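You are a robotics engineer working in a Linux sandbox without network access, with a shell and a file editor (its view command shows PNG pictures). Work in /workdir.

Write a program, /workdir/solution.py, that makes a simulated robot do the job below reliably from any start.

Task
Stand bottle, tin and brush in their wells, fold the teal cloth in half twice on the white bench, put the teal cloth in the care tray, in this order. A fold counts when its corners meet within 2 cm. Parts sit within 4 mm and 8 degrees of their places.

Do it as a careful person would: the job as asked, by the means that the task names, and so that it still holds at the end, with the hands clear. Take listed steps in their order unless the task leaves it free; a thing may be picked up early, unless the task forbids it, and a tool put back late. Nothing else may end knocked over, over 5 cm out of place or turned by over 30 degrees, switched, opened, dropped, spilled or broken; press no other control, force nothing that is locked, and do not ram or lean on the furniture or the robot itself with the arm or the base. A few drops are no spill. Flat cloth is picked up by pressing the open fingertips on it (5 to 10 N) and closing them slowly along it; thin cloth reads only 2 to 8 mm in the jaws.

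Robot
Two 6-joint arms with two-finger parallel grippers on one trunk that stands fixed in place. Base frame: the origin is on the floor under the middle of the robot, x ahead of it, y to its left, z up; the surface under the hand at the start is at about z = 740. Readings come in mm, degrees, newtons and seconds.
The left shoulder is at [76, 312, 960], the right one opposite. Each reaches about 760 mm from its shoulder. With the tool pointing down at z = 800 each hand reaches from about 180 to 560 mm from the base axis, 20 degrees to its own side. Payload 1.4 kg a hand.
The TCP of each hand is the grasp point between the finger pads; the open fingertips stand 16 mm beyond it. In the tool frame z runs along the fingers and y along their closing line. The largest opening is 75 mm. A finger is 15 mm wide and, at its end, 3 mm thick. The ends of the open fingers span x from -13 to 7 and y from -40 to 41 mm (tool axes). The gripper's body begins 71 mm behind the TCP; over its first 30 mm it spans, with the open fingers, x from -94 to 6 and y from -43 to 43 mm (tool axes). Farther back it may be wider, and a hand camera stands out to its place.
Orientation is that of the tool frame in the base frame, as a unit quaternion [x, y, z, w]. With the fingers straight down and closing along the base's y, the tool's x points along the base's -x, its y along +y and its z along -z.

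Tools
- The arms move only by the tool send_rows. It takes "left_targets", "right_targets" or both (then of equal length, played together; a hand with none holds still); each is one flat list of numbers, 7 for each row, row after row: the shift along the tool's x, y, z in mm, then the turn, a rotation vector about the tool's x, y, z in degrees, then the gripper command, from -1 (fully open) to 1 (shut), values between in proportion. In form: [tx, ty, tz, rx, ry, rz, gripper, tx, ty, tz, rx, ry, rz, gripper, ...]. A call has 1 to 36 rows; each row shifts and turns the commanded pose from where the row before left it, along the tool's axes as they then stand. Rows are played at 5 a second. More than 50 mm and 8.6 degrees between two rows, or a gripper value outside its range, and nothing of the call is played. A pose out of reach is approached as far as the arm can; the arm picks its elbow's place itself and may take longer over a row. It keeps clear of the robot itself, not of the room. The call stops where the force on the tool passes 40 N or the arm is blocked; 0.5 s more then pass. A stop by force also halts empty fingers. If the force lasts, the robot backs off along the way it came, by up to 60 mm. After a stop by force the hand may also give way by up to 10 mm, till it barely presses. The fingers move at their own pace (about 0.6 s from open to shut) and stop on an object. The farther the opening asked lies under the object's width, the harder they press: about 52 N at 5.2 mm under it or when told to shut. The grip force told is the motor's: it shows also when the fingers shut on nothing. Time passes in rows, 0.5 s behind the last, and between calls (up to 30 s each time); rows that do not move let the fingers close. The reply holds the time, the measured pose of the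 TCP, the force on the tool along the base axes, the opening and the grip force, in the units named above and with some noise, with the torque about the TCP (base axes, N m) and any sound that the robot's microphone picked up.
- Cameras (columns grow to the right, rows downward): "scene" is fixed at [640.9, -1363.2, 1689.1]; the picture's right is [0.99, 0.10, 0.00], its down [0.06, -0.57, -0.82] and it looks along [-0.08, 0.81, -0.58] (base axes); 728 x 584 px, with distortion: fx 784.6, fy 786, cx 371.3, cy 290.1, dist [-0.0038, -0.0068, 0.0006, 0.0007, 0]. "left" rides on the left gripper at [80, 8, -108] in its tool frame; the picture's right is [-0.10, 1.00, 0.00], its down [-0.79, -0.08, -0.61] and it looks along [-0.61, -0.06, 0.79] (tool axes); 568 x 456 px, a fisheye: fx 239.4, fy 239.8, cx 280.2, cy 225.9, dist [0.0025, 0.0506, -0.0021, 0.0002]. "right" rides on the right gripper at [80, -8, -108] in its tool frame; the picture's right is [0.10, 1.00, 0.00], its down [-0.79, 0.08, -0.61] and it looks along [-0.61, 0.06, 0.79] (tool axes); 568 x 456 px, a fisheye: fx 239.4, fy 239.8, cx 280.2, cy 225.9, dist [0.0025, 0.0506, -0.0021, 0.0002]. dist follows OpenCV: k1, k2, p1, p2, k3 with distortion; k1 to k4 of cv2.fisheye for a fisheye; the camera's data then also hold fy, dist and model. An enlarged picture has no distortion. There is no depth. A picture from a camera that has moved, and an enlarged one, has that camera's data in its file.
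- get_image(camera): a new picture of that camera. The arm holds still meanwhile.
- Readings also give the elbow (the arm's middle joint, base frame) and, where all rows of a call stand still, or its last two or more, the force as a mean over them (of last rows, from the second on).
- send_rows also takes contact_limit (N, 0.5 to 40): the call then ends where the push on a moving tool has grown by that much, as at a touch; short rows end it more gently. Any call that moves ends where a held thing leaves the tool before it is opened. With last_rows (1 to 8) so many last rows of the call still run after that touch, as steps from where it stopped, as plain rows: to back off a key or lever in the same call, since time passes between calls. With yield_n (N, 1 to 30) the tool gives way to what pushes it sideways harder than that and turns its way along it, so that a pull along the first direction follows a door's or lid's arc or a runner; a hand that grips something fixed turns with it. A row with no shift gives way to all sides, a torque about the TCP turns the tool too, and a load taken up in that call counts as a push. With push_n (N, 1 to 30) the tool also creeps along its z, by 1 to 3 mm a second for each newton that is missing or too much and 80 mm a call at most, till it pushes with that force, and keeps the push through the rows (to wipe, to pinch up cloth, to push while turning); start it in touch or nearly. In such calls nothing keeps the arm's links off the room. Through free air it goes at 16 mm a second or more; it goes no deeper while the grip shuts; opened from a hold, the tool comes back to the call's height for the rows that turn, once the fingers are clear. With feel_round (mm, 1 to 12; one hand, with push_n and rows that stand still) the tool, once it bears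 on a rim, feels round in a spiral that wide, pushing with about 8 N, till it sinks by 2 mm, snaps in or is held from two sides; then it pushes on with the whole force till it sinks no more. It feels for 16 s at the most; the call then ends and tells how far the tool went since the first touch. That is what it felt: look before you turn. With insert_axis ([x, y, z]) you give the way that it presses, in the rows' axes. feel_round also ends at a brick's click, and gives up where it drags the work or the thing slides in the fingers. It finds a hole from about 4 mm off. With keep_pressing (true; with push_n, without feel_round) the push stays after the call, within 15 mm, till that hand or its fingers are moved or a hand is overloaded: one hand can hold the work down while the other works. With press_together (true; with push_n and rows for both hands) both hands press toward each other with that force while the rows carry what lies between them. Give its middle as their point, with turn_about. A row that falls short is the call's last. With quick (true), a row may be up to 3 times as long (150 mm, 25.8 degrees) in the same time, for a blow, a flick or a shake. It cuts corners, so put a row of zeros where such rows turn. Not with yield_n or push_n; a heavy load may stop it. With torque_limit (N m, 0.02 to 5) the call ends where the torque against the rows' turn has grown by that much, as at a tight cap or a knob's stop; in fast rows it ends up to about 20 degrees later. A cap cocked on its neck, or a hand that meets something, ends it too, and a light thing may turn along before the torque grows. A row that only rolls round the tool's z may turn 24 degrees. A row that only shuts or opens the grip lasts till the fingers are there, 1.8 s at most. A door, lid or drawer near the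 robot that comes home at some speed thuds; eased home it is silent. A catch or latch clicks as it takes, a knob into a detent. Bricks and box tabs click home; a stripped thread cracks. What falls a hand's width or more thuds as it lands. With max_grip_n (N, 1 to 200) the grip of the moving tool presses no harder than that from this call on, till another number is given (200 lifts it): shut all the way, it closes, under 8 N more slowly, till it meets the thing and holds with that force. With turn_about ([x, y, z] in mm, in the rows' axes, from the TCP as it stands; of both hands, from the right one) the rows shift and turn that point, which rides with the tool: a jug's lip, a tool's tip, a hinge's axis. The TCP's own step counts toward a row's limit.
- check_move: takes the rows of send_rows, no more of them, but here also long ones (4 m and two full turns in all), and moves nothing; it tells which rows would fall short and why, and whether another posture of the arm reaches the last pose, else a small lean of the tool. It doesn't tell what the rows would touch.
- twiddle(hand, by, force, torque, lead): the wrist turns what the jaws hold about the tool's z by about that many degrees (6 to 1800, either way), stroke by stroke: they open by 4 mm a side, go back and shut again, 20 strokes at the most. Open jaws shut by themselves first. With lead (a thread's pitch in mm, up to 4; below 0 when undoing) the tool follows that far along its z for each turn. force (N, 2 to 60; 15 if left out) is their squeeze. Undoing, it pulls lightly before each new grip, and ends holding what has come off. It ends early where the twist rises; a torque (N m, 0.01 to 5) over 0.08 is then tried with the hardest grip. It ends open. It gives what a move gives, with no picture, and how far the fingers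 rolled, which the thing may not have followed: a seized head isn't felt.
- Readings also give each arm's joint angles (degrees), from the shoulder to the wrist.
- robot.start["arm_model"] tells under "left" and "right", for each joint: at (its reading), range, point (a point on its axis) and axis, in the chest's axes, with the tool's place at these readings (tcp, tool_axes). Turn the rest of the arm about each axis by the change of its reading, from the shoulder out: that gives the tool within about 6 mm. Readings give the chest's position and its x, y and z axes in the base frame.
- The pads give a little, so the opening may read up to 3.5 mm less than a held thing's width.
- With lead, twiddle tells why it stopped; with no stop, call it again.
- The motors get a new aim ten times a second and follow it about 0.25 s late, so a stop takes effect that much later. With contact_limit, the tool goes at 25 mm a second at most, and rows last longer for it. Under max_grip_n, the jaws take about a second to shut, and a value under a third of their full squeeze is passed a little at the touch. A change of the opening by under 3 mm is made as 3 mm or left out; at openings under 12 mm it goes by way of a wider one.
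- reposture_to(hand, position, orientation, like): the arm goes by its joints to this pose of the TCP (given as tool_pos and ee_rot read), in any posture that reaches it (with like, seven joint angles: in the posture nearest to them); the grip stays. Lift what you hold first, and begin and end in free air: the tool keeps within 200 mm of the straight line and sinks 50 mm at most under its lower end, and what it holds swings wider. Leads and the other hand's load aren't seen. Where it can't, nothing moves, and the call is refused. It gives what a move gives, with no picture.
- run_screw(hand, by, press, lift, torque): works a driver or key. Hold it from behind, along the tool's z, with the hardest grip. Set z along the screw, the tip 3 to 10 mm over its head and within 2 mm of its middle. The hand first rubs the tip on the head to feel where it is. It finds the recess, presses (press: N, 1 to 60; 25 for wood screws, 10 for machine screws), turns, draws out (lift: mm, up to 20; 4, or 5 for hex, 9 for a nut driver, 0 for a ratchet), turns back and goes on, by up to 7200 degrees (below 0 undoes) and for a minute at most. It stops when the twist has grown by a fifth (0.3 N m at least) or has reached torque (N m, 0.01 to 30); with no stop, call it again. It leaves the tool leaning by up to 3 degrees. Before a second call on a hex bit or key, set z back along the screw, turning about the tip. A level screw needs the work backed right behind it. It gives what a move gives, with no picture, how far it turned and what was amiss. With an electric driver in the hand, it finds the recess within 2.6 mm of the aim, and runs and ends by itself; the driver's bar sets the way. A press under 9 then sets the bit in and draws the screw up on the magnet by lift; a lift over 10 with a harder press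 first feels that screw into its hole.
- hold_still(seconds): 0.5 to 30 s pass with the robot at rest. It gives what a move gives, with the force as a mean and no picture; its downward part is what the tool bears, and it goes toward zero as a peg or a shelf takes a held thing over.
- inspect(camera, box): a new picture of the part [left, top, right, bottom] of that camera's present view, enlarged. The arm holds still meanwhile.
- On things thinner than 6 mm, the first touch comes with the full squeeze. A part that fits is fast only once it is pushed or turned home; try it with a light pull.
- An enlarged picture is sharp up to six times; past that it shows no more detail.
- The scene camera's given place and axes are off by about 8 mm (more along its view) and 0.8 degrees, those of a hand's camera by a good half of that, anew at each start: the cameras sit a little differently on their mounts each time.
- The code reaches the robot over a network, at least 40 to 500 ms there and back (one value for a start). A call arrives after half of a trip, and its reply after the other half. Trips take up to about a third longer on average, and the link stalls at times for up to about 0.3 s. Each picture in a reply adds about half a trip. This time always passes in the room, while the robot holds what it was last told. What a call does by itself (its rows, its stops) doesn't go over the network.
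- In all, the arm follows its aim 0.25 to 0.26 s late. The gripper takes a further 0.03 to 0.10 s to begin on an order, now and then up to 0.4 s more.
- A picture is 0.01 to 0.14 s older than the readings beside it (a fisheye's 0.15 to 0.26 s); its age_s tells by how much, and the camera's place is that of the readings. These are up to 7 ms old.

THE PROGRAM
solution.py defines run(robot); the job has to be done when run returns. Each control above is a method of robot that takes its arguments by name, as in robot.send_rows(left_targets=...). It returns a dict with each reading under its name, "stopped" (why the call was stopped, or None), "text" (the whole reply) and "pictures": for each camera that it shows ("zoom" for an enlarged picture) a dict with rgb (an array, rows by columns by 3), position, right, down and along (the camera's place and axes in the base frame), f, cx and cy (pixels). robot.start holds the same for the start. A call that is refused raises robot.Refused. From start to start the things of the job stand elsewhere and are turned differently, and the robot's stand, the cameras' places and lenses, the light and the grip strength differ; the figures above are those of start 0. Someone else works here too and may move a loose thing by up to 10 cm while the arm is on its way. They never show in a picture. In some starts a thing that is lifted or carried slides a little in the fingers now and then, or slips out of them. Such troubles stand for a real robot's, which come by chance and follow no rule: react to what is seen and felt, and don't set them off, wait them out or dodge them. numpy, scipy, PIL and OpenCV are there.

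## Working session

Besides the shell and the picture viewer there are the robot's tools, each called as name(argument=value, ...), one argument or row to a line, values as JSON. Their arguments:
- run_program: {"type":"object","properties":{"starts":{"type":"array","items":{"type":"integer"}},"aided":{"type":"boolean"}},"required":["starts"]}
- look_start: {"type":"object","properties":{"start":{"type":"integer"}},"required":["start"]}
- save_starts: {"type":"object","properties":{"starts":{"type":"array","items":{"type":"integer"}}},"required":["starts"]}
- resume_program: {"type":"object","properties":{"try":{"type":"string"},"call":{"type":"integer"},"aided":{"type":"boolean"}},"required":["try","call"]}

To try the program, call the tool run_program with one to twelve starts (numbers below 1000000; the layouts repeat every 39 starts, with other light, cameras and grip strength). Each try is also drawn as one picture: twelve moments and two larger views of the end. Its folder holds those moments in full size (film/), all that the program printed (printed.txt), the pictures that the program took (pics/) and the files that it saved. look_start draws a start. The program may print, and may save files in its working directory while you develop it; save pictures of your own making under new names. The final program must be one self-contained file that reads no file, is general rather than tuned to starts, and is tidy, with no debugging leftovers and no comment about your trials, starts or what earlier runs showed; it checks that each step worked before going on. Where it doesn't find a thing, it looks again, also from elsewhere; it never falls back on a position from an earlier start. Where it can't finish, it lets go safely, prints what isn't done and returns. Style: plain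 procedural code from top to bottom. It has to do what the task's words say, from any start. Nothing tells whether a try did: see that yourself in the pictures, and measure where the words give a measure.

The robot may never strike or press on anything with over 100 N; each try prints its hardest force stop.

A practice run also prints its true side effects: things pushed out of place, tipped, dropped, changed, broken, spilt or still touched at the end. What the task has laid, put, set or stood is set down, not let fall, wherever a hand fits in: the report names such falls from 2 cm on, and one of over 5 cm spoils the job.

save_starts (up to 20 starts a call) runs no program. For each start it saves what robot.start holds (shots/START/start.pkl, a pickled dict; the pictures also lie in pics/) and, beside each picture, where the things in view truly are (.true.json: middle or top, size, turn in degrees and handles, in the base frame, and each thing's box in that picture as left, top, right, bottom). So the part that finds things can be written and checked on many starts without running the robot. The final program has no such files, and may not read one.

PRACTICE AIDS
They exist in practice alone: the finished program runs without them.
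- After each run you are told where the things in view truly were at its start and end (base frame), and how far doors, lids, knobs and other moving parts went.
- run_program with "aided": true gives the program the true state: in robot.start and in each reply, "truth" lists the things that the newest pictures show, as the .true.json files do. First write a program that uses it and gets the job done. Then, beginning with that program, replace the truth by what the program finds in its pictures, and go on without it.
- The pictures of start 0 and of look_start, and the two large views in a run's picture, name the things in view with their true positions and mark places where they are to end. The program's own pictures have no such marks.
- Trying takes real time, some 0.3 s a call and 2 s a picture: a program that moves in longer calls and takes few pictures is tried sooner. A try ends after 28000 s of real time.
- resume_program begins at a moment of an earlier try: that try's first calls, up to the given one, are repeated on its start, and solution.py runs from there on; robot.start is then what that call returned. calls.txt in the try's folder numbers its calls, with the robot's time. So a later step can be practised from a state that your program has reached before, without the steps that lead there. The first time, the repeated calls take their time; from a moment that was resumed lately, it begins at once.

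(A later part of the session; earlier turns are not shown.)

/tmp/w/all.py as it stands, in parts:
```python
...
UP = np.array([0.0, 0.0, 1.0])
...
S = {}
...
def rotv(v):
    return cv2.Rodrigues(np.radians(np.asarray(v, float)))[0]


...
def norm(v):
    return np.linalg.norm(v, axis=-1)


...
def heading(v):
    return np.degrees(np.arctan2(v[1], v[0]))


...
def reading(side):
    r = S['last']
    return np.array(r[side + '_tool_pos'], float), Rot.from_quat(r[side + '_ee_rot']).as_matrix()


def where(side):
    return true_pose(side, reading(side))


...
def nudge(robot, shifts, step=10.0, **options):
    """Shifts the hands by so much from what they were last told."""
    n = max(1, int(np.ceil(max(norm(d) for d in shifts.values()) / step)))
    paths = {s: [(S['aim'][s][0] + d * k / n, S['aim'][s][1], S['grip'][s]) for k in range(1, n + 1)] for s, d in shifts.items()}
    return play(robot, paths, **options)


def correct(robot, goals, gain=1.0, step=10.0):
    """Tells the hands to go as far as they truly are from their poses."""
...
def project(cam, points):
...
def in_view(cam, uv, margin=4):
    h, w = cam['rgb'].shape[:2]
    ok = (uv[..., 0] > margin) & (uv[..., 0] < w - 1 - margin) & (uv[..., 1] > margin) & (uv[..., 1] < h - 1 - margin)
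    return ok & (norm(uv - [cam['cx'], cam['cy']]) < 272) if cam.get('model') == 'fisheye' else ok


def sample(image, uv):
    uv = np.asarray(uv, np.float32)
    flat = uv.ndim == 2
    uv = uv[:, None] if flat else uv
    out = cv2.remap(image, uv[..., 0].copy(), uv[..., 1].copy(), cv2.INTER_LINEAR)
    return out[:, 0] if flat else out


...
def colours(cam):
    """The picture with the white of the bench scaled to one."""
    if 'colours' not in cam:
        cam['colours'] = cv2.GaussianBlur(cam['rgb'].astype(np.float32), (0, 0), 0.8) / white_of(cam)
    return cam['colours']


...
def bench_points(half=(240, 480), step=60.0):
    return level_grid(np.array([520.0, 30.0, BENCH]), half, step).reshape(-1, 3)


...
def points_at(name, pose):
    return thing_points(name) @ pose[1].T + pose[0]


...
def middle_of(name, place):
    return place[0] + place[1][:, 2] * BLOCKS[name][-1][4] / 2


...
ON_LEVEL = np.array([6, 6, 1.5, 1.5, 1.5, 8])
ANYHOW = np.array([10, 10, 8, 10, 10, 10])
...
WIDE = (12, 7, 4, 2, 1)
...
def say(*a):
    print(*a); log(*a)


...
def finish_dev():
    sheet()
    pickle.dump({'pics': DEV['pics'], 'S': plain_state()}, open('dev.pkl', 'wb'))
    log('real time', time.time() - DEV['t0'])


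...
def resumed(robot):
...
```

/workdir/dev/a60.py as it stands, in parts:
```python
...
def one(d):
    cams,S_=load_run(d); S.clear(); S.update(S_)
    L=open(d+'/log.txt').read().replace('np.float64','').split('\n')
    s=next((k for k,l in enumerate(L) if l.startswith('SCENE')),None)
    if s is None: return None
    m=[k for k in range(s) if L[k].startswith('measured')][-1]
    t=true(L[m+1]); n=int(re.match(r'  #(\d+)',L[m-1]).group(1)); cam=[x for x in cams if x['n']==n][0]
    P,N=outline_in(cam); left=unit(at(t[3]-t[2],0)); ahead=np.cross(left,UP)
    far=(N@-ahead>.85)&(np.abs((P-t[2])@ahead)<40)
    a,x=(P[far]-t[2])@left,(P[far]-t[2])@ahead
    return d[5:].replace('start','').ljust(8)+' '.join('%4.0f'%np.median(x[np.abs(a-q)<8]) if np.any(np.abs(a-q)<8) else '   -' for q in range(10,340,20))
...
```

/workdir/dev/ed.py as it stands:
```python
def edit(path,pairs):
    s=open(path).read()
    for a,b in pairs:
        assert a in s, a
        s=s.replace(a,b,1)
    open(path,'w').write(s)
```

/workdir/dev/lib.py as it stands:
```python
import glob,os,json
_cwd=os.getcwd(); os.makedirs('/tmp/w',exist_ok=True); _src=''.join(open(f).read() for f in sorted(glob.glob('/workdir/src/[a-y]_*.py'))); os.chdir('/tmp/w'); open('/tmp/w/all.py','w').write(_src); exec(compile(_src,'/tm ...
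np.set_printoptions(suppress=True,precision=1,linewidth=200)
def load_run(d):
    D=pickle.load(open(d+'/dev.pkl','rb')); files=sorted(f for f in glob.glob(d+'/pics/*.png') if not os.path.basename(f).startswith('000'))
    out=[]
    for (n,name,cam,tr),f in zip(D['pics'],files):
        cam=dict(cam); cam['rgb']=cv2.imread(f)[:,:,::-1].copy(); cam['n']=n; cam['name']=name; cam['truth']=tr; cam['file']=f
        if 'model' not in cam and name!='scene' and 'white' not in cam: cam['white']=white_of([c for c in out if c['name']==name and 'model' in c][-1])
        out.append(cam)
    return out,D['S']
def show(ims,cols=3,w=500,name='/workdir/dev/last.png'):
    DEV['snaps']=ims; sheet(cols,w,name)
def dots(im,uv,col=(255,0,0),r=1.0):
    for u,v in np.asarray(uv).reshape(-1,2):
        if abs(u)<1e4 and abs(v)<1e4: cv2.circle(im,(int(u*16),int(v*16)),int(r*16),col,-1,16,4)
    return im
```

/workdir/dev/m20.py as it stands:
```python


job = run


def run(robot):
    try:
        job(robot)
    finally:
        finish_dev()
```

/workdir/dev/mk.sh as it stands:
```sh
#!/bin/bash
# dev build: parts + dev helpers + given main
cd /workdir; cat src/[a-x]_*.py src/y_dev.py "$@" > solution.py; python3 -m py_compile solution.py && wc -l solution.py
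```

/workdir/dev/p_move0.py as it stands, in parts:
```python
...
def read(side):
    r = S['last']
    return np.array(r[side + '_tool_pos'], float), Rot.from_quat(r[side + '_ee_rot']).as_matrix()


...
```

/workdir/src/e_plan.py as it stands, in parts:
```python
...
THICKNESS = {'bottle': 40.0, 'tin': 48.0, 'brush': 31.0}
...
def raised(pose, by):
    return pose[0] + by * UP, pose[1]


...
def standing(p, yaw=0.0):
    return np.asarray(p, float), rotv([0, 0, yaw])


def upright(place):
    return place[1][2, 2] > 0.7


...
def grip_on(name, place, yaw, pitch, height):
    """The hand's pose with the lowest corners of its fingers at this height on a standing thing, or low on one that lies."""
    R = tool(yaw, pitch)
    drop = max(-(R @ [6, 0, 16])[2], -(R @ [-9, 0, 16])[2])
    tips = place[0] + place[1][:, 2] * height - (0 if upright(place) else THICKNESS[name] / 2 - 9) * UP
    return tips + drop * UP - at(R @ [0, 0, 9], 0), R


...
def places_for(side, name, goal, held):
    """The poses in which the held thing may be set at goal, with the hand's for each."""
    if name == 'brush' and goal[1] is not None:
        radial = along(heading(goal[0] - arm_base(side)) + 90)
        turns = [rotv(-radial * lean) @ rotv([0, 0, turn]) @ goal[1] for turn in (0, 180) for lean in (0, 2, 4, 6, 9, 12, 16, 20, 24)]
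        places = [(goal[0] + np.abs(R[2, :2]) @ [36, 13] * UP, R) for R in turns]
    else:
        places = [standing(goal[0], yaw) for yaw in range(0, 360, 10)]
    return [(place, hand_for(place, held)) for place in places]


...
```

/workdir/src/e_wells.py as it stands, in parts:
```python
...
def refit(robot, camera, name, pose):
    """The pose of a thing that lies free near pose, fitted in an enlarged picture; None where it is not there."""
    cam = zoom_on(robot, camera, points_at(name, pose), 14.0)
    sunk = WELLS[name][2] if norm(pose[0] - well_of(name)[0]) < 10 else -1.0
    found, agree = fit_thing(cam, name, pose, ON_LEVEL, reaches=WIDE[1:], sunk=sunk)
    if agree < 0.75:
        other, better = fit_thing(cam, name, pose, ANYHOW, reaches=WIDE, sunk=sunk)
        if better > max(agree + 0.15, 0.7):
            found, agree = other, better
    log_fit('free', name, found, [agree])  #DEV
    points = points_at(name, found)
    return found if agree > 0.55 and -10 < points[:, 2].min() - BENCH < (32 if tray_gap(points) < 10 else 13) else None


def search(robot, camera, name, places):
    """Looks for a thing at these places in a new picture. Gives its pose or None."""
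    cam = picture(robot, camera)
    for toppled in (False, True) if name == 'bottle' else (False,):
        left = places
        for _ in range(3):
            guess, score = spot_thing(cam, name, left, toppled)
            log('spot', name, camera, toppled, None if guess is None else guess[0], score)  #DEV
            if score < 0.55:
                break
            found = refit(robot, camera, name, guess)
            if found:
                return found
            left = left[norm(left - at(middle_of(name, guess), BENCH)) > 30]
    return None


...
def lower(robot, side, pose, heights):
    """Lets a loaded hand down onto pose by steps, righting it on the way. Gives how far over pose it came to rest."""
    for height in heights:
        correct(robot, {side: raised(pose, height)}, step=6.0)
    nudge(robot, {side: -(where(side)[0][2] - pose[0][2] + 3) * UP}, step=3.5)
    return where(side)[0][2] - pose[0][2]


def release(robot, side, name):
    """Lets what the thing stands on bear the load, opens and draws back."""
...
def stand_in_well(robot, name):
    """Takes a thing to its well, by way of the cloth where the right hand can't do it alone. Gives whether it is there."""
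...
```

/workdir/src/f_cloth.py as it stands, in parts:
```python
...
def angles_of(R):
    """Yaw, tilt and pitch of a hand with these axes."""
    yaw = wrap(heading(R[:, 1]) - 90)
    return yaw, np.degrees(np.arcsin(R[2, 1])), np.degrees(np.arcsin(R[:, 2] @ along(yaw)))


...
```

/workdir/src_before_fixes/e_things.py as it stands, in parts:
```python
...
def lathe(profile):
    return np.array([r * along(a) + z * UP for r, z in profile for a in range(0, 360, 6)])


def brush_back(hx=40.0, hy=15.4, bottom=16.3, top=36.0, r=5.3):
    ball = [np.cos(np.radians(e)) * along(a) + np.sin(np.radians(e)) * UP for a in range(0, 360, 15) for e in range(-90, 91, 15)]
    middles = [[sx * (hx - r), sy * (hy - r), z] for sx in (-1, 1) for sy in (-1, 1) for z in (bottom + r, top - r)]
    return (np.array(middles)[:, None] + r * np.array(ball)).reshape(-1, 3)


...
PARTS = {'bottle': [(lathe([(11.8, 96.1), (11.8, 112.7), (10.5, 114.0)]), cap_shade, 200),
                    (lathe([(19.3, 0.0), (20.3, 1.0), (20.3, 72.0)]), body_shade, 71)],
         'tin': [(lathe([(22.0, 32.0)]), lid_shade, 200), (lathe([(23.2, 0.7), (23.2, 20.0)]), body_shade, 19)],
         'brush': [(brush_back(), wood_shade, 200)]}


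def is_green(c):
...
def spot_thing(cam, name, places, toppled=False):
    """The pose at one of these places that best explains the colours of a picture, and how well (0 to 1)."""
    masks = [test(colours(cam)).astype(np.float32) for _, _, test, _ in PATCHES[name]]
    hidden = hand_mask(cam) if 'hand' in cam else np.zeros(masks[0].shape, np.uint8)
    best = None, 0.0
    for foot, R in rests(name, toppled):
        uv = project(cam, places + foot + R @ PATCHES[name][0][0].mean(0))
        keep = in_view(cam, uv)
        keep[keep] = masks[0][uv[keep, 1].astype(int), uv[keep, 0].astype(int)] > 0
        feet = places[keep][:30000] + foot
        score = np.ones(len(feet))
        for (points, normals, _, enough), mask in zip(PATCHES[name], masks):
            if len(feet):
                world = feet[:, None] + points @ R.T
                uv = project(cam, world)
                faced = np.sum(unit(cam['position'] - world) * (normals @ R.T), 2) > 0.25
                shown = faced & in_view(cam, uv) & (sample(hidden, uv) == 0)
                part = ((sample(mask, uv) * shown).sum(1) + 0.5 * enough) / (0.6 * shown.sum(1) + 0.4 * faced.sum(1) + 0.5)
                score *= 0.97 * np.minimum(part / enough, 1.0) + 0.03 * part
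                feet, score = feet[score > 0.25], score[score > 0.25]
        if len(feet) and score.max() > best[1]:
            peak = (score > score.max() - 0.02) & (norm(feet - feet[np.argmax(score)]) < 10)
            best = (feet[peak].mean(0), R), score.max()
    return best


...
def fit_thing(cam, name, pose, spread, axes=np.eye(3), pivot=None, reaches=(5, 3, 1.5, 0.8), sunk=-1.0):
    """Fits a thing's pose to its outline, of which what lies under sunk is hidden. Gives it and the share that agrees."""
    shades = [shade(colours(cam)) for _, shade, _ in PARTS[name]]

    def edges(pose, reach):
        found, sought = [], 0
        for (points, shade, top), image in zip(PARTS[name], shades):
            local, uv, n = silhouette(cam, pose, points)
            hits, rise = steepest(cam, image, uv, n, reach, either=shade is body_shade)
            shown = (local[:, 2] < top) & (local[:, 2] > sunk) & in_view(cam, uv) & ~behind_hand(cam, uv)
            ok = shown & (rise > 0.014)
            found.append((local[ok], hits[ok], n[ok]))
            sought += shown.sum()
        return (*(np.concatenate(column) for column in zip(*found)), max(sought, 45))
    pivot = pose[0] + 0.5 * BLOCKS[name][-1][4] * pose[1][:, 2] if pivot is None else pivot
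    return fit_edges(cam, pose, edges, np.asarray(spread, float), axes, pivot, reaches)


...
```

View /workdir/dev/last.png

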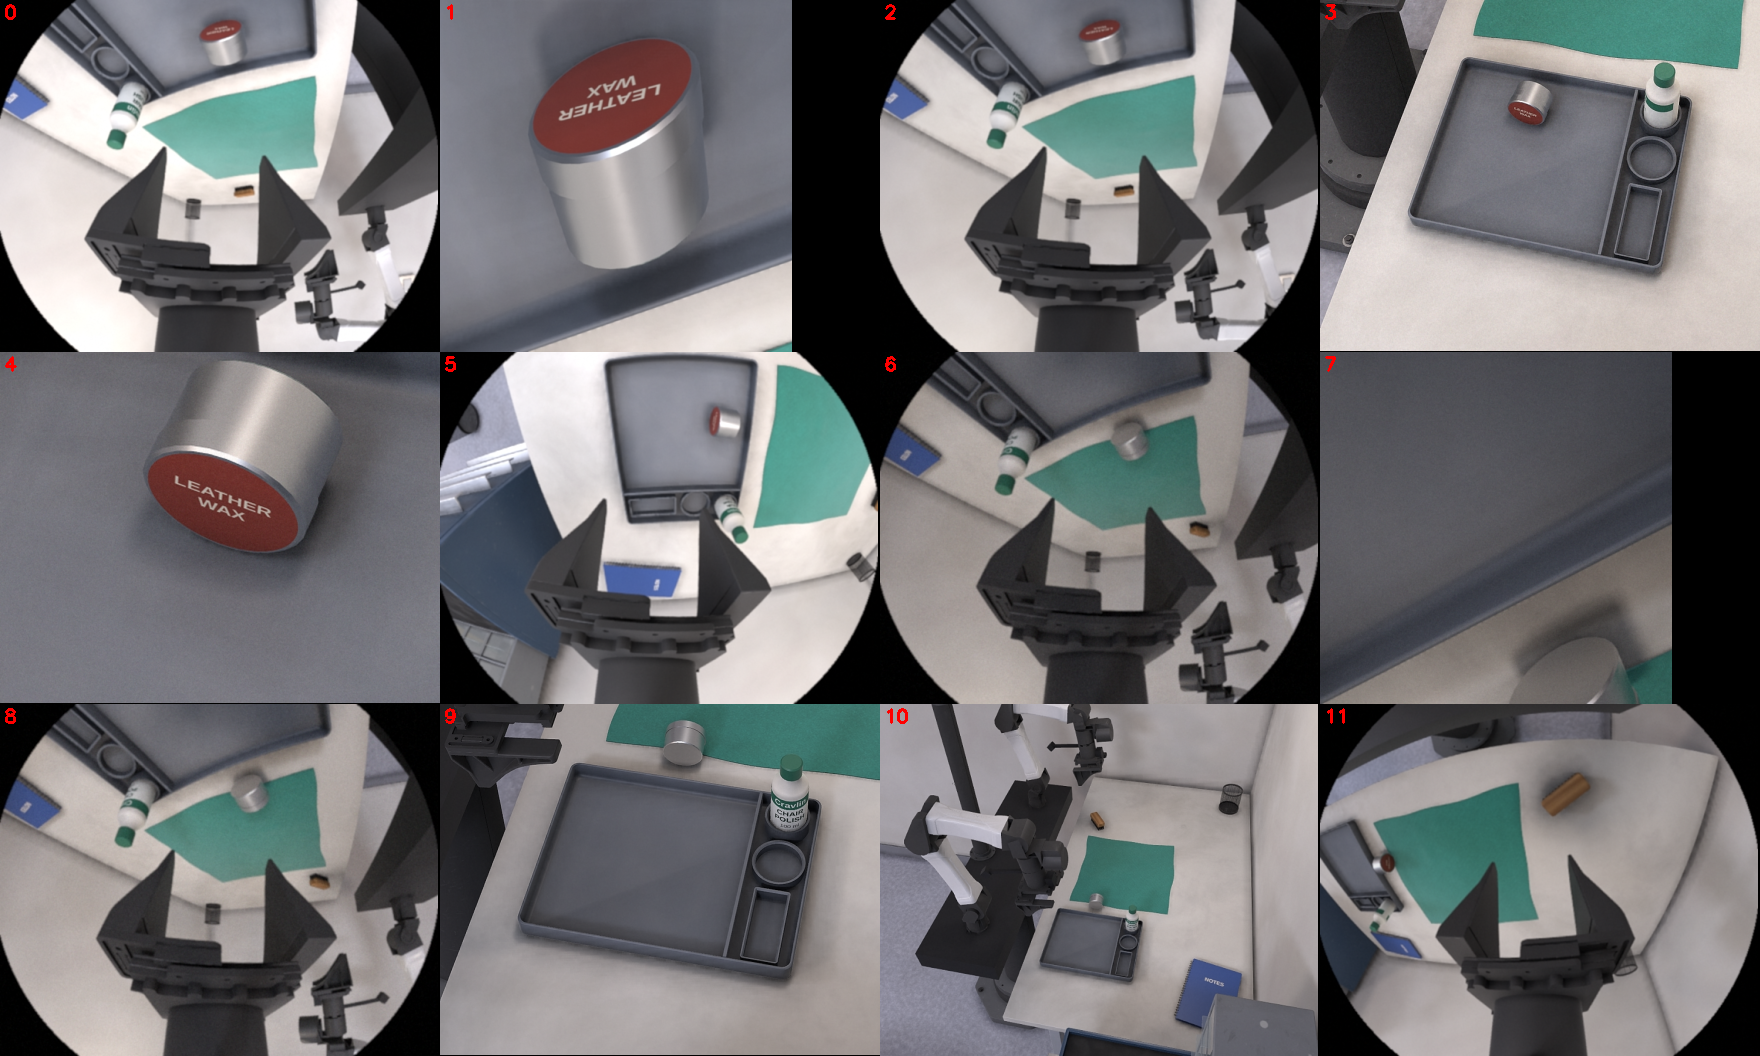

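```bash
cd /workdir; grep -l "saved.py" dev/*.py dev/*.sh | head; cat dev/mksaved.py 2>/dev/null; head -c 300 dev/saved.py; echo; grep -o "^ *[0-9]*: {" dev/saved.py | tr -d '\n'; grep -n "left the tool" -A3 runs/038_start17/log.txt | cut -c1-200; grep -n "^#\?15[5-9]\|^16[0-3]" runs/038_start17/calls.txt | cut -c1-100; sed -n 173,178p runs/072_start77/calls.txt | cut -c1-100
```

```text
dev/save.py
dev/v.sh
dev/w.sh


import base64
SAVED = pickle.loads(base64.b64decode(b'gASVMhUAAAAAAAB9lChLFH2UKIwGZXJyb3JzlH2UKIwEbGVmdJSMFm51bXB5Ll9jb3JlLm11bHRpYXJyYXmUjAxfcmVjb25zdHJ1Y3SUk5SMBW51bXB5lIwHbmRhcnJheZSTlEsAhZRDAWKUh5RSlChLAUsQhZRoCIwFZHR5cGWUk5SMAmY4lImIh5RSlChLA4wBPJROTk5K/////0r/////SwB0lGKJQ4BkywzdwQ4sQKQfXFkA
209:  #159 t196.4 r n21 p[ 384.2 -135.5  821.2] d[-130.6   71.3   -5. ] dR[ -0.8  -0.4 -16.7] F[-0.4 -0.5  0.1] w0.0 g38.9  stopped in row 10 (right hand): the held thing left the tool; the commanded 
210-  #160 t197.9 r n1 p[ 383.9 -135.2  821.2] d[-0.3  0.3  0. ] dR[-0. -0. -0.] F[-0.2  1.1 -0.5] w75.0 g0.0  
211-  #161 t199.2 r n3 p[ 383.3 -135.5  912.1] d[-0.7 -0.2 -2.9] dR[0.  0.4 0.1] F[-0.1  0.4 -3.8] w75.0 g0.1  
212-  #162 picture right 
155:155 190.6 s send_rows
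156:156 191.7 s send_rows
157:157 191.8 s inspect
158:158 192.2 s inspect
159:159 196.4 s send_rows
160:160 197.9 s send_rows
161:161 199.2 s send_rows
162:162 199.4 s get_image
163:163 199.7 s inspect
173 184.0 s send_rows
174 185.4 s send_rows
175 186.6 s send_rows
176 186.7 s get_image
177 186.8 s inspect
178 187.0 s get_image
```

```bash
cd /workdir; cat dev/save.py; python3 - <<'E'
import sys; sys.path.insert(0,'dev')
from ed import edit
edit('src/e_things.py',[
("""         'brush': [(brush_back(), wood_shade, 200)]}
""","""         'brush': [(brush_back(), wood_shade, 200)]}
TIN_FROM_BELOW = [(lathe([(23.2, 0.7), (24.0, 21.0), (24.0, 31.0)]), body_shade, 200)]
"""),
("""    shades = [shade(colours(cam)) for _, shade, _ in PARTS[name]]
""","""    parts = TIN_FROM_BELOW if name == 'tin' and (cam['position'] - pose[0]) @ pose[1][:, 2] < 38 else PARTS[name]
    shades = [shade(colours(cam)) for _, shade, _ in parts]
"""),
("zip(PARTS[name], shades)","zip(parts, shades)"),
("""                part = ((sample(mask, uv) * shown).sum(1) + 0.5 * enough) / (0.6 * shown.sum(1) + 0.4 * faced.sum(1) + 0.5)
""","""                part = ((sample(mask, uv) * shown).sum(1) + 0.5 * enough) / (0.6 * shown.sum(1) + 0.4 * faced.sum(1) + 0.5)
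                part *= faced.any(1) | (name != 'tin') | (not toppled)
"""),
])
edit('src/e_plan.py',[
("(0 if upright(place) else THICKNESS[name] / 2 - 9) * UP","(0 if upright(place) else 11) * UP"),
("""        places = [standing(goal[0], yaw) for yaw in range(0, 360, 10)]
""","""        # A tin that was taken up lying on its side may be set on its rim, from where it settles.
        pitch = angles_of(held[1].T)[2]
        lean = np.clip(np.clip(pitch, -32, 42) - pitch, -26, 26) if name == 'tin' and goal[1] is None and not upright(S['things'][name]) else 0
        axes = rotv(-lean * held[1][1])
        places = [(goal[0] + 23 * norm(axes[2, :2]) * UP, rotv([0, 0, yaw]) @ axes) for yaw in range(0, 360, 10)]
"""),
])
edit('src/e_wells.py',[
("(False, True) if name == 'bottle' else (False,)","(False,) if name == 'brush' else (False, True)"),
("""    for height in heights:
        correct(robot, {side: raised(pose, height)}, step=6.0)
    nudge(robot, {side: -(where(side)[0][2] - pose[0][2] + 3) * UP}, step=3.5)
    return""","""    for height in heights:
        correct(robot, {side: raised(pose, height)}, step=6.0)
        if (reading(side)[0] - S['aim'][side][0])[2] > 12:
            break
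    else:
        nudge(robot, {side: -(where(side)[0][2] - pose[0][2] + 3) * UP}, step=3.5)
    return"""),
])
E
grep -n "def angles_of" -A4 src/f_cloth.py
```

```text
import sys,glob,pickle,base64
out={}
for d in glob.glob(f'/workdir/runs/{sys.argv[1]}_start*'):
    try: S=pickle.load(open(d+'/dev.pkl','rb'))['S']
    except Exception as e: print(d,e); continue
    out[int(d.split('start')[1])]={k:S[k] for k in ('errors','tray','scene_error','things','corners','seated','work','bench_edge') if k in S}
open('/workdir/dev/saved.py','w').write("\n\nimport base64\nSAVED = pickle.loads(base64.b64decode(%r))\n"%base64.b64encode(pickle.dumps(out)))
144:def angles_of(R):
145-    """Yaw, tilt and pitch of a hand with these axes."""
146-    yaw = wrap(heading(R[:, 1]) - 90)
147-    return yaw, np.degrees(np.arcsin(R[2, 1])), np.degrees(np.arcsin(R[:, 2] @ along(yaw)))
148-
```

```bash
cd /workdir; python3 - <<'E'
import sys; sys.path.insert(0,'dev')
from ed import edit
edit('src/e_things.py',[
("""                part *= faced.any(1) | (name != 'tin') | (not toppled)
""",""),
("score *= 0.97 * np.minimum(part / enough, 1.0) + 0.03 * part","score *= faced.any(1) * (0.97 * np.minimum(part / enough, 1.0) + 0.03 * part)"),
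])
E
cat > dev/a66.py <<'E'
exec(open('/workdir/dev/lib.py').read())
ims=[]
for d,n0 in (('runs/072_start77',175),('runs/038_start17',160)):
    cams,S_=load_run(d); S.clear(); S.update(S_); best=None
    for c in cams:
        if c['n']>n0 and 'model' in c or c['n']>n0 and c['name']=='scene' and c.get('dist') is not None:
            t=time.time(); g,sc=spot_thing(c,'tin',bench_points((480,720),3.0),True)
            if g is None: continue
            f,a=fit_thing(c,'tin',g,ANYHOW,reaches=WIDE)
            print(d,c['n'],c['name'],'score %.2f'%sc,middle_of('tin',g),'%.0f'%heading(g[1][:,2]),'fit',middle_of('tin',f),'%.0f'%heading(f[1][:,2]),'%.2f'%a,'%.1fs'%(time.time()-t))
            if best is None or sc>best[0]: best=sc,g
    for c in cams:
        if c['n']>n0:
            uv=project(c,points_at('tin',best[1]))
            if in_view(c,uv).all() and len(ims)<12 and (c.get('dist') is None or c['n'] in (162,171,176)):
                f,a=fit_thing(c,'tin',best[1],ON_LEVEL,reaches=WIDE[1:]); f2,a2=fit_thing(c,'tin',best[1],ANYHOW,reaches=WIDE)
                print('  ',c['n'],c['name'],middle_of('tin',f),'%.0f %.2f'%(heading(f[1][:,2]),a),middle_of('tin',f2),'%.0f %.2f'%(heading(f2[1][:,2]),a2))
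                uv=project(c,points_at('tin',f)); im=dots(c['rgb'].copy(),uv,(255,255,0),0.7); lo=np.maximum(uv.min(0)-40,0).astype(int); hi=(uv.max(0)+40).astype(int); ims.append(im[lo[1]:hi[1],lo[0]:hi[0]])
show(ims,5,300)
E
python3 dev/a66.py
```

```text
runs/072_start77 176 right score 1.00 [ 412.  -256.5  764. ] -100 fit [ 409.3 -260.2  772.6] -97 0.87 1.0s
runs/072_start77 178 right score 1.00 [ 410.5 -258.   764. ] -90 fit [ 410.6 -260.3  770.6] -97 0.87 0.9s
runs/072_start77 182 scene score 1.00 [ 410.5 -255.   764. ] -100 fit [ 410.9 -257.   767.2] -96 0.79 0.7s
runs/072_start77 199 right score 0.90 [ 412. -288.  764.] 130 fit [ 409.1 -291.6  764.1] 95 0.61 0.9s
runs/072_start77 202 right score 1.00 [ 412. -261.  764.] -100 fit [ 411.8 -262.   768.5] -98 0.88 0.9s
   176 right [ 410.3 -258.2  767.6] -97 0.79 [ 409.3 -260.2  772.6] -97 0.87
   177 right [ 410.6 -258.3  766.9] -98 0.90 [ 410.6 -258.4  767.1] -97 0.89
   180 scene [ 411.6 -256.   764.5] -97 0.89 [ 412.1 -257.5  767.1] -97 0.90
   183 scene [ 412.  -256.3  764.8] -97 0.90 [ 412.4 -257.3  766.6] -97 0.89
runs/038_start17 171 left score 0.96 [379. -66. 764.] 90 fit [380.4 -67.9 762.5] 91 0.85 1.0s
runs/038_start17 178 left score 0.99 [406.  -61.5 764. ] 170 fit [406.8 -75.4 765.3] 161 0.25 0.9s
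runs/038_start17 182 left score 0.99 [406. -60. 764.] -160 fit [411.9 -67.7 768.9] -167 0.21 0.9s
   162 right [406.  -61.5 764. ] 170 0.00 [406.  -61.5 764. ] 170 0.00
   166 scene [402.3 -66.5 763.8] -180 0.19 [395.7 -69.2 763.6] 167 0.19
   171 left [410.9 -68.1 765.2] 175 0.34 [404.  -57.9 773.5] 171 0.34
   172 left [409.3 -67.4 764.6] 166 0.11 [404.3 -55.9 775. ] 167 0.20
   183 left [409.3 -56.4 764. ] 162 0.11 [409.7 -55.1 762.8] 164 0.15
```

View /workdir/dev/last.png

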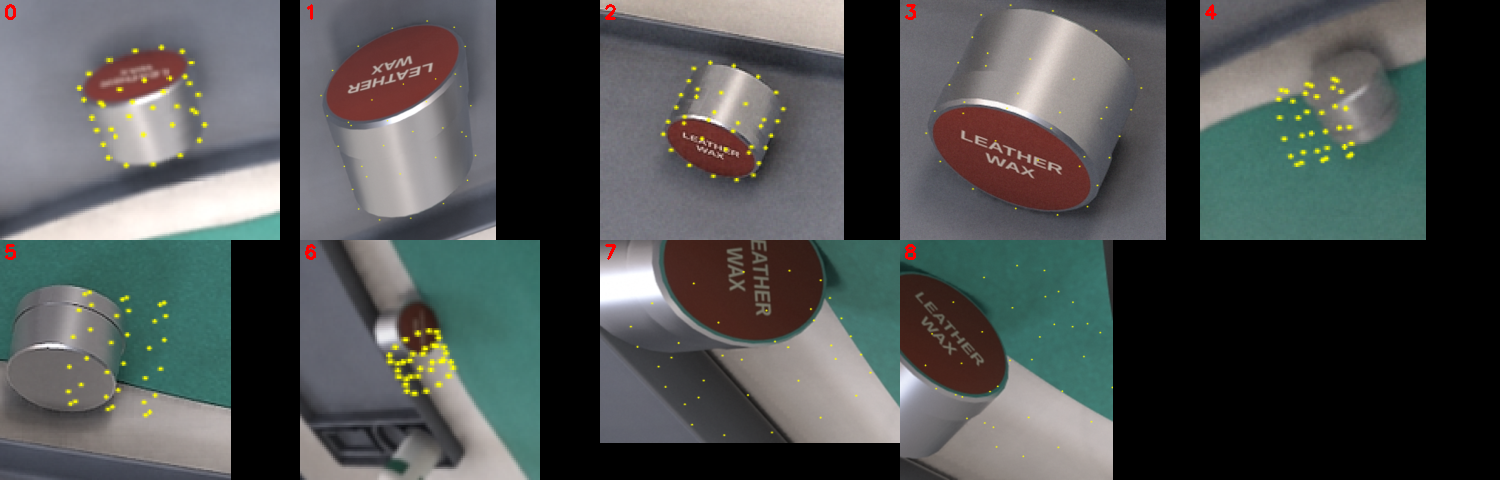

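```bash
cd /workdir; grep "FIT free bottle" runs/062_start37/log.txt | grep "tilt [89][0-9] " | cut -c1-40 | tr '\n' ' '; python3 - <<'E'
import sys; sys.path.insert(0,'dev')
from ed import edit
edit('src/e_wells.py',[
("BENCH)) > 30]","BENCH)) > 20]"),
("    return found if agree > 0.55 and","    enough = 0.65 if name == 'tin' and not upright(found) else 0.55\n    return found if agree > enough and"),
])
import pickle,base64
out={}
for d in ('runs/072_start77','runs/038_start17'):
    S=pickle.load(open(d+'/dev.pkl','rb'))['S']
    out[int(d.split('start')[1])]={k:S[k] for k in ('errors','tray','scene_error','things','corners','seated','outline') if k in S}
    print(S['things'].keys(),S['seated'])
open('/workdir/dev/saved2.py','w').write("\n\nimport base64\nSAVED = pickle.loads(base64.b64decode(%r))\n"%base64.b64encode(pickle.dumps(out)))
E
cat > dev/m42.py <<'E'


def run(robot):
    try:
        n = resumed(robot)
        say(stand_in_well(robot, 'tin'))
    finally:
        finish_dev()
E
dev/mk.sh dev/saved2.py dev/m42.py
```

```text
  FIT free bottle [0.0] foot [437.5 -89.   FIT free bottle [0.0] foot [ 372.5 -16   FIT free bottle [0.1] foot [ 359.6 -12   FIT free bottle [0.0] foot [441.8  21.   FIT free bottle [0.84] foot [415.9 -85   FIT free bottle [0.84] foot [415.8 -85   FIT free bottle [0.84] foot [415.3 -85   FIT free bottle [0.72] foot [414.8 -86 dict_keys(['bottle', 'brush']) ['bottle']
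dict_keys(['bottle', 'brush']) ['bottle']
2419 solution.py
```

resume_program(
  try="072_start77",
  call=175,
  aided=true,
)

```text
start 77: the program ran to its end; ended at 257 s after 74 calls; force stops 1, the hardest at 40 N; side effects: none; picture: runs/079_start77/film.png
truly, at the start (base frame, mm): polish bottle middle [377.0, 232.0, 797.0], turned -61.0 degrees; wax tin middle [712.0, 150.0, 756.0], turned 19.0 degrees; upholstery brush middle [538.0, 304.0, 758.0], turned -164.0 degrees; teal cloth middle [458.0, 11.0, 741.0], its own corners [[269.0, 175.0, 741.0], [297.0, -167.0, 741.0], [637.0, -147.0, 741.0], [610.0, 195.0, 741.0]], 100% lying open; white bench top [595.0, -15.0, 740.0], turned -90.0 degrees; care tray top [411.0, -325.0, 744.0], turned -90.0 degrees; care tray middle [445.0, -325.0, 752.0], turned -90.0 degrees
truly, at the end (base frame, mm): polish bottle middle [555.0, -244.0, 801.0], turned -110.0 degrees; wax tin middle [555.0, -303.0, 760.0], turned 64.0 degrees; upholstery brush middle [538.0, 304.0, 758.0], turned -164.0 degrees; teal cloth middle [458.0, 12.0, 741.0], its own corners [[271.0, 177.0, 741.0], [296.0, -166.0, 741.0], [637.0, -147.0, 741.0], [610.0, 195.0, 741.0]], 100% lying open; white bench top [595.0, -15.0, 740.0], turned -90.0 degrees; care tray top [411.0, -325.0, 744.0], turned -90.0 degrees; care tray middle [445.0, -325.0, 752.0], turned -90.0 degrees; notebook middle [815.0, -435.0, 746.0], turned -10.0 degrees
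True
```

resume_program(
  try="038_start17",
  call=161,
  aided=true,
)

```text
start 17: the program ran to its end; ended at 288 s after 79 calls; force stops 0; side effects: none; picture: runs/080_start17/film.png
truly, at the start (base frame, mm): polish bottle middle [397.0, 492.0, 797.0], turned 105.0 degrees; wax tin middle [593.0, 334.0, 756.0], turned -3.0 degrees; upholstery brush middle [284.0, 359.0, 758.0], turned -53.0 degrees; teal cloth middle [443.0, 112.0, 741.0], its own corners [[262.0, 285.0, 741.0], [274.0, -59.0, 741.0], [615.0, -54.0, 741.0], [604.0, 290.0, 741.0]], 100% lying open; white bench top [545.0, 85.0, 740.0], turned -90.0 degrees; care tray top [361.0, -225.0, 744.0], turned -90.0 degrees; care tray middle [395.0, -225.0, 752.0], turned -90.0 degrees
truly, at the end (base frame, mm): polish bottle middle [506.0, -144.0, 801.0], turned 12.0 degrees; wax tin middle [505.0, -202.0, 760.0], turned 113.0 degrees; upholstery brush middle [284.0, 359.0, 758.0], turned -53.0 degrees; teal cloth middle [443.0, 112.0, 741.0], its own corners [[262.0, 285.0, 741.0], [274.0, -59.0, 741.0], [615.0, -54.0, 741.0], [604.0, 290.0, 741.0]], 100% lying open; white bench top [545.0, 85.0, 740.0], turned -90.0 degrees; care tray top [361.0, -225.0, 744.0], turned -90.0 degrees; care tray middle [395.0, -225.0, 752.0], turned -90.0 degrees; notebook middle [765.0, -335.0, 746.0], turned -10.0 degrees
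True
```

```bash
cd /workdir; for d in runs/079_start77 runs/080_start17; do echo $d; grep "PLAN\|FIT free\|FIT held\|^spot\|stopped" $d/log.txt | sed 's/np.float64//g; s/change.*true/true/; s/  */ /g' | cut -c1-130 | head -16; done
```

```text
runs/079_start77
spot tin scene False [ 410.5 -276. 740. ] 0.6345901274006892
 FIT free tin [0.0] foot [ 410.5 -276. 740. ] tilt [0. 0.] true [400.0, -265.0, 768.0] tilt 88 err [ 10.5 -11. -12. ]
spot tin scene False [ 391. -270. 740.] 0.28927587392446874
spot tin scene True [ 413.3 -239.2 764. ] 0.9998181811246005
 FIT free tin [0.86] foot [ 413.9 -240.2 763.8] tilt [ -7.5 -56.8] true [400.0, -265.0, 768.0] tilt 88 err [11.9 8.9 -3.5]
PLAN tin right 0.01333333333333335 [ 413.9 -240.2 763.8] [378.3 -9.9 741.5]
 FIT free tin [0.87] foot [ 413.9 -242.7 766.5] tilt [ -7.3 -56.8] true [400.0, -265.0, 768.0] tilt 88 err [11.8 6.4 -0.8]
 FIT free tin [0.82] foot [ 414.1 -244. 766.9] tilt [ -7.5 -56.7] true [400.0, -265.0, 768.0] tilt 88 err [12. 5.1 -0.4]
 FIT free tin [0.93] foot [ 414.6 -242.8 766.8] tilt [ -7.8 -56.7] true [400.0, -265.0, 768.0] tilt 88 err [12.4 6.3 -0.5]
 FIT held tin [0.93, 0.93] foot [ 410.7 -242.3 797.4] tilt [ -8.1 -56.7] true [397.0, -265.0, 798.0] tilt 88 err [11.5 6.8 0.2]
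 FIT held tin [0.92, 0.92] foot [377.3 -9.9 772.4] tilt [ 16.3 -19.3] true [368.0, -23.0, 782.0] tilt 26 err [13.9 7.7 4.7]
PLAN tin right 23.24147493616634 [380.7 -7.9 741.5] [ 567. -295.6 744. ]
 FIT free tin [0.68] foot [382.3 -9.7 741.7] tilt [ 0. -0.2] true [368.0, -17.0, 757.0] tilt 0 err [14.3 7.3 0.7]
 FIT free tin [0.77] foot [381.1 -9.4 742. ] tilt [ 0.2 -0.1] true [368.0, -17.0, 757.0] tilt 0 err [13.2 7.6 1. ]
 FIT free tin [0.76] foot [381.7 -8.7 741.4] tilt [ 0.3 -0.1] true [368.0, -17.0, 757.0] tilt 0 err [13.8 8.3 0.4]
 FIT held tin [0.79, 0.79] foot [378.8 -10.7 761.2] tilt [0.9 0.4] true [366.0, -18.0, 776.0] tilt 1 err [13. 7.4 1.2]
runs/080_start17
spot tin scene False None 0.0
spot tin scene True None 0.0
spot tin left False [376. -42.8 740. ] 0.8698613261980608
 FIT free tin [0.08] foot [379. -42.2 740. ] tilt [0.2 0.1] true [371.0, -63.0, 764.0] tilt 87 err [ 8. 20.8 -8. ]
spot tin left False [379. -63. 740.] 0.4554283993404645
spot tin left True [373.2 -81.8 764. ] 0.9316815334445947
 FIT free tin [0.87] foot [382.4 -86.2 758.9] tilt [-2.6 57.1] true [371.0, -63.0, 764.0] tilt 87 err [10.6 -7.2 -4.2]
PLAN tin left 11.80080223021398 [382.4 -86.2 758.9] [375.1 18.5 741.5]
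 FIT free tin [0.93] foot [381.3 -90.4 765.6] tilt [-2.8 57.2] true [371.0, -63.0, 764.0] tilt 87 err [ 9.5 -11.4 2.2]
 FIT free tin [0.9] foot [380.8 -90.2 766.2] tilt [-1.6 57.2] true [371.0, -63.0, 764.0] tilt 87 err [ 9.3 -11.2 2.9]
 FIT free tin [1.0] foot [381.7 -90.1 766.6] tilt [-3.3 57.1] true [371.0, -63.0, 764.0] tilt 87 err [ 9.8 -11.1 3.3]
 FIT held tin [1.0, 1.0] foot [379.1 -86. 784.5] tilt [-3.1 57.1] true [367.0, -60.0, 782.0] tilt 85 err [ 11.2 -10.1 3.5]
 FIT held tin [0.92, 0.92] foot [374.6 18.6 765.1] tilt [-3.8 -3.3] true [363.0, 24.0, 778.0] tilt 5 err [10.6 -6.4 3.1]
PLAN tin right 23.527801711543457 [377.1 18.9 741.5] [ 514. -207.9 744. ]
 FIT free tin [0.71] foot [376.1 20.1 742. ] tilt [ 0.1 -0.1] true [365.0, 26.0, 757.0] tilt 0 err [11.2 -5.9 1. ]
 FIT free tin [0.8] foot [374.8 21.1 741.5] tilt [ 0.2 -0. ] true [365.0, 26.0, 757.0] tilt 0 err [ 9.9 -4.9 0.5]
```

```bash
cd /workdir; dev/mk.sh dev/m20.py
```

```text
2417 solution.py
```

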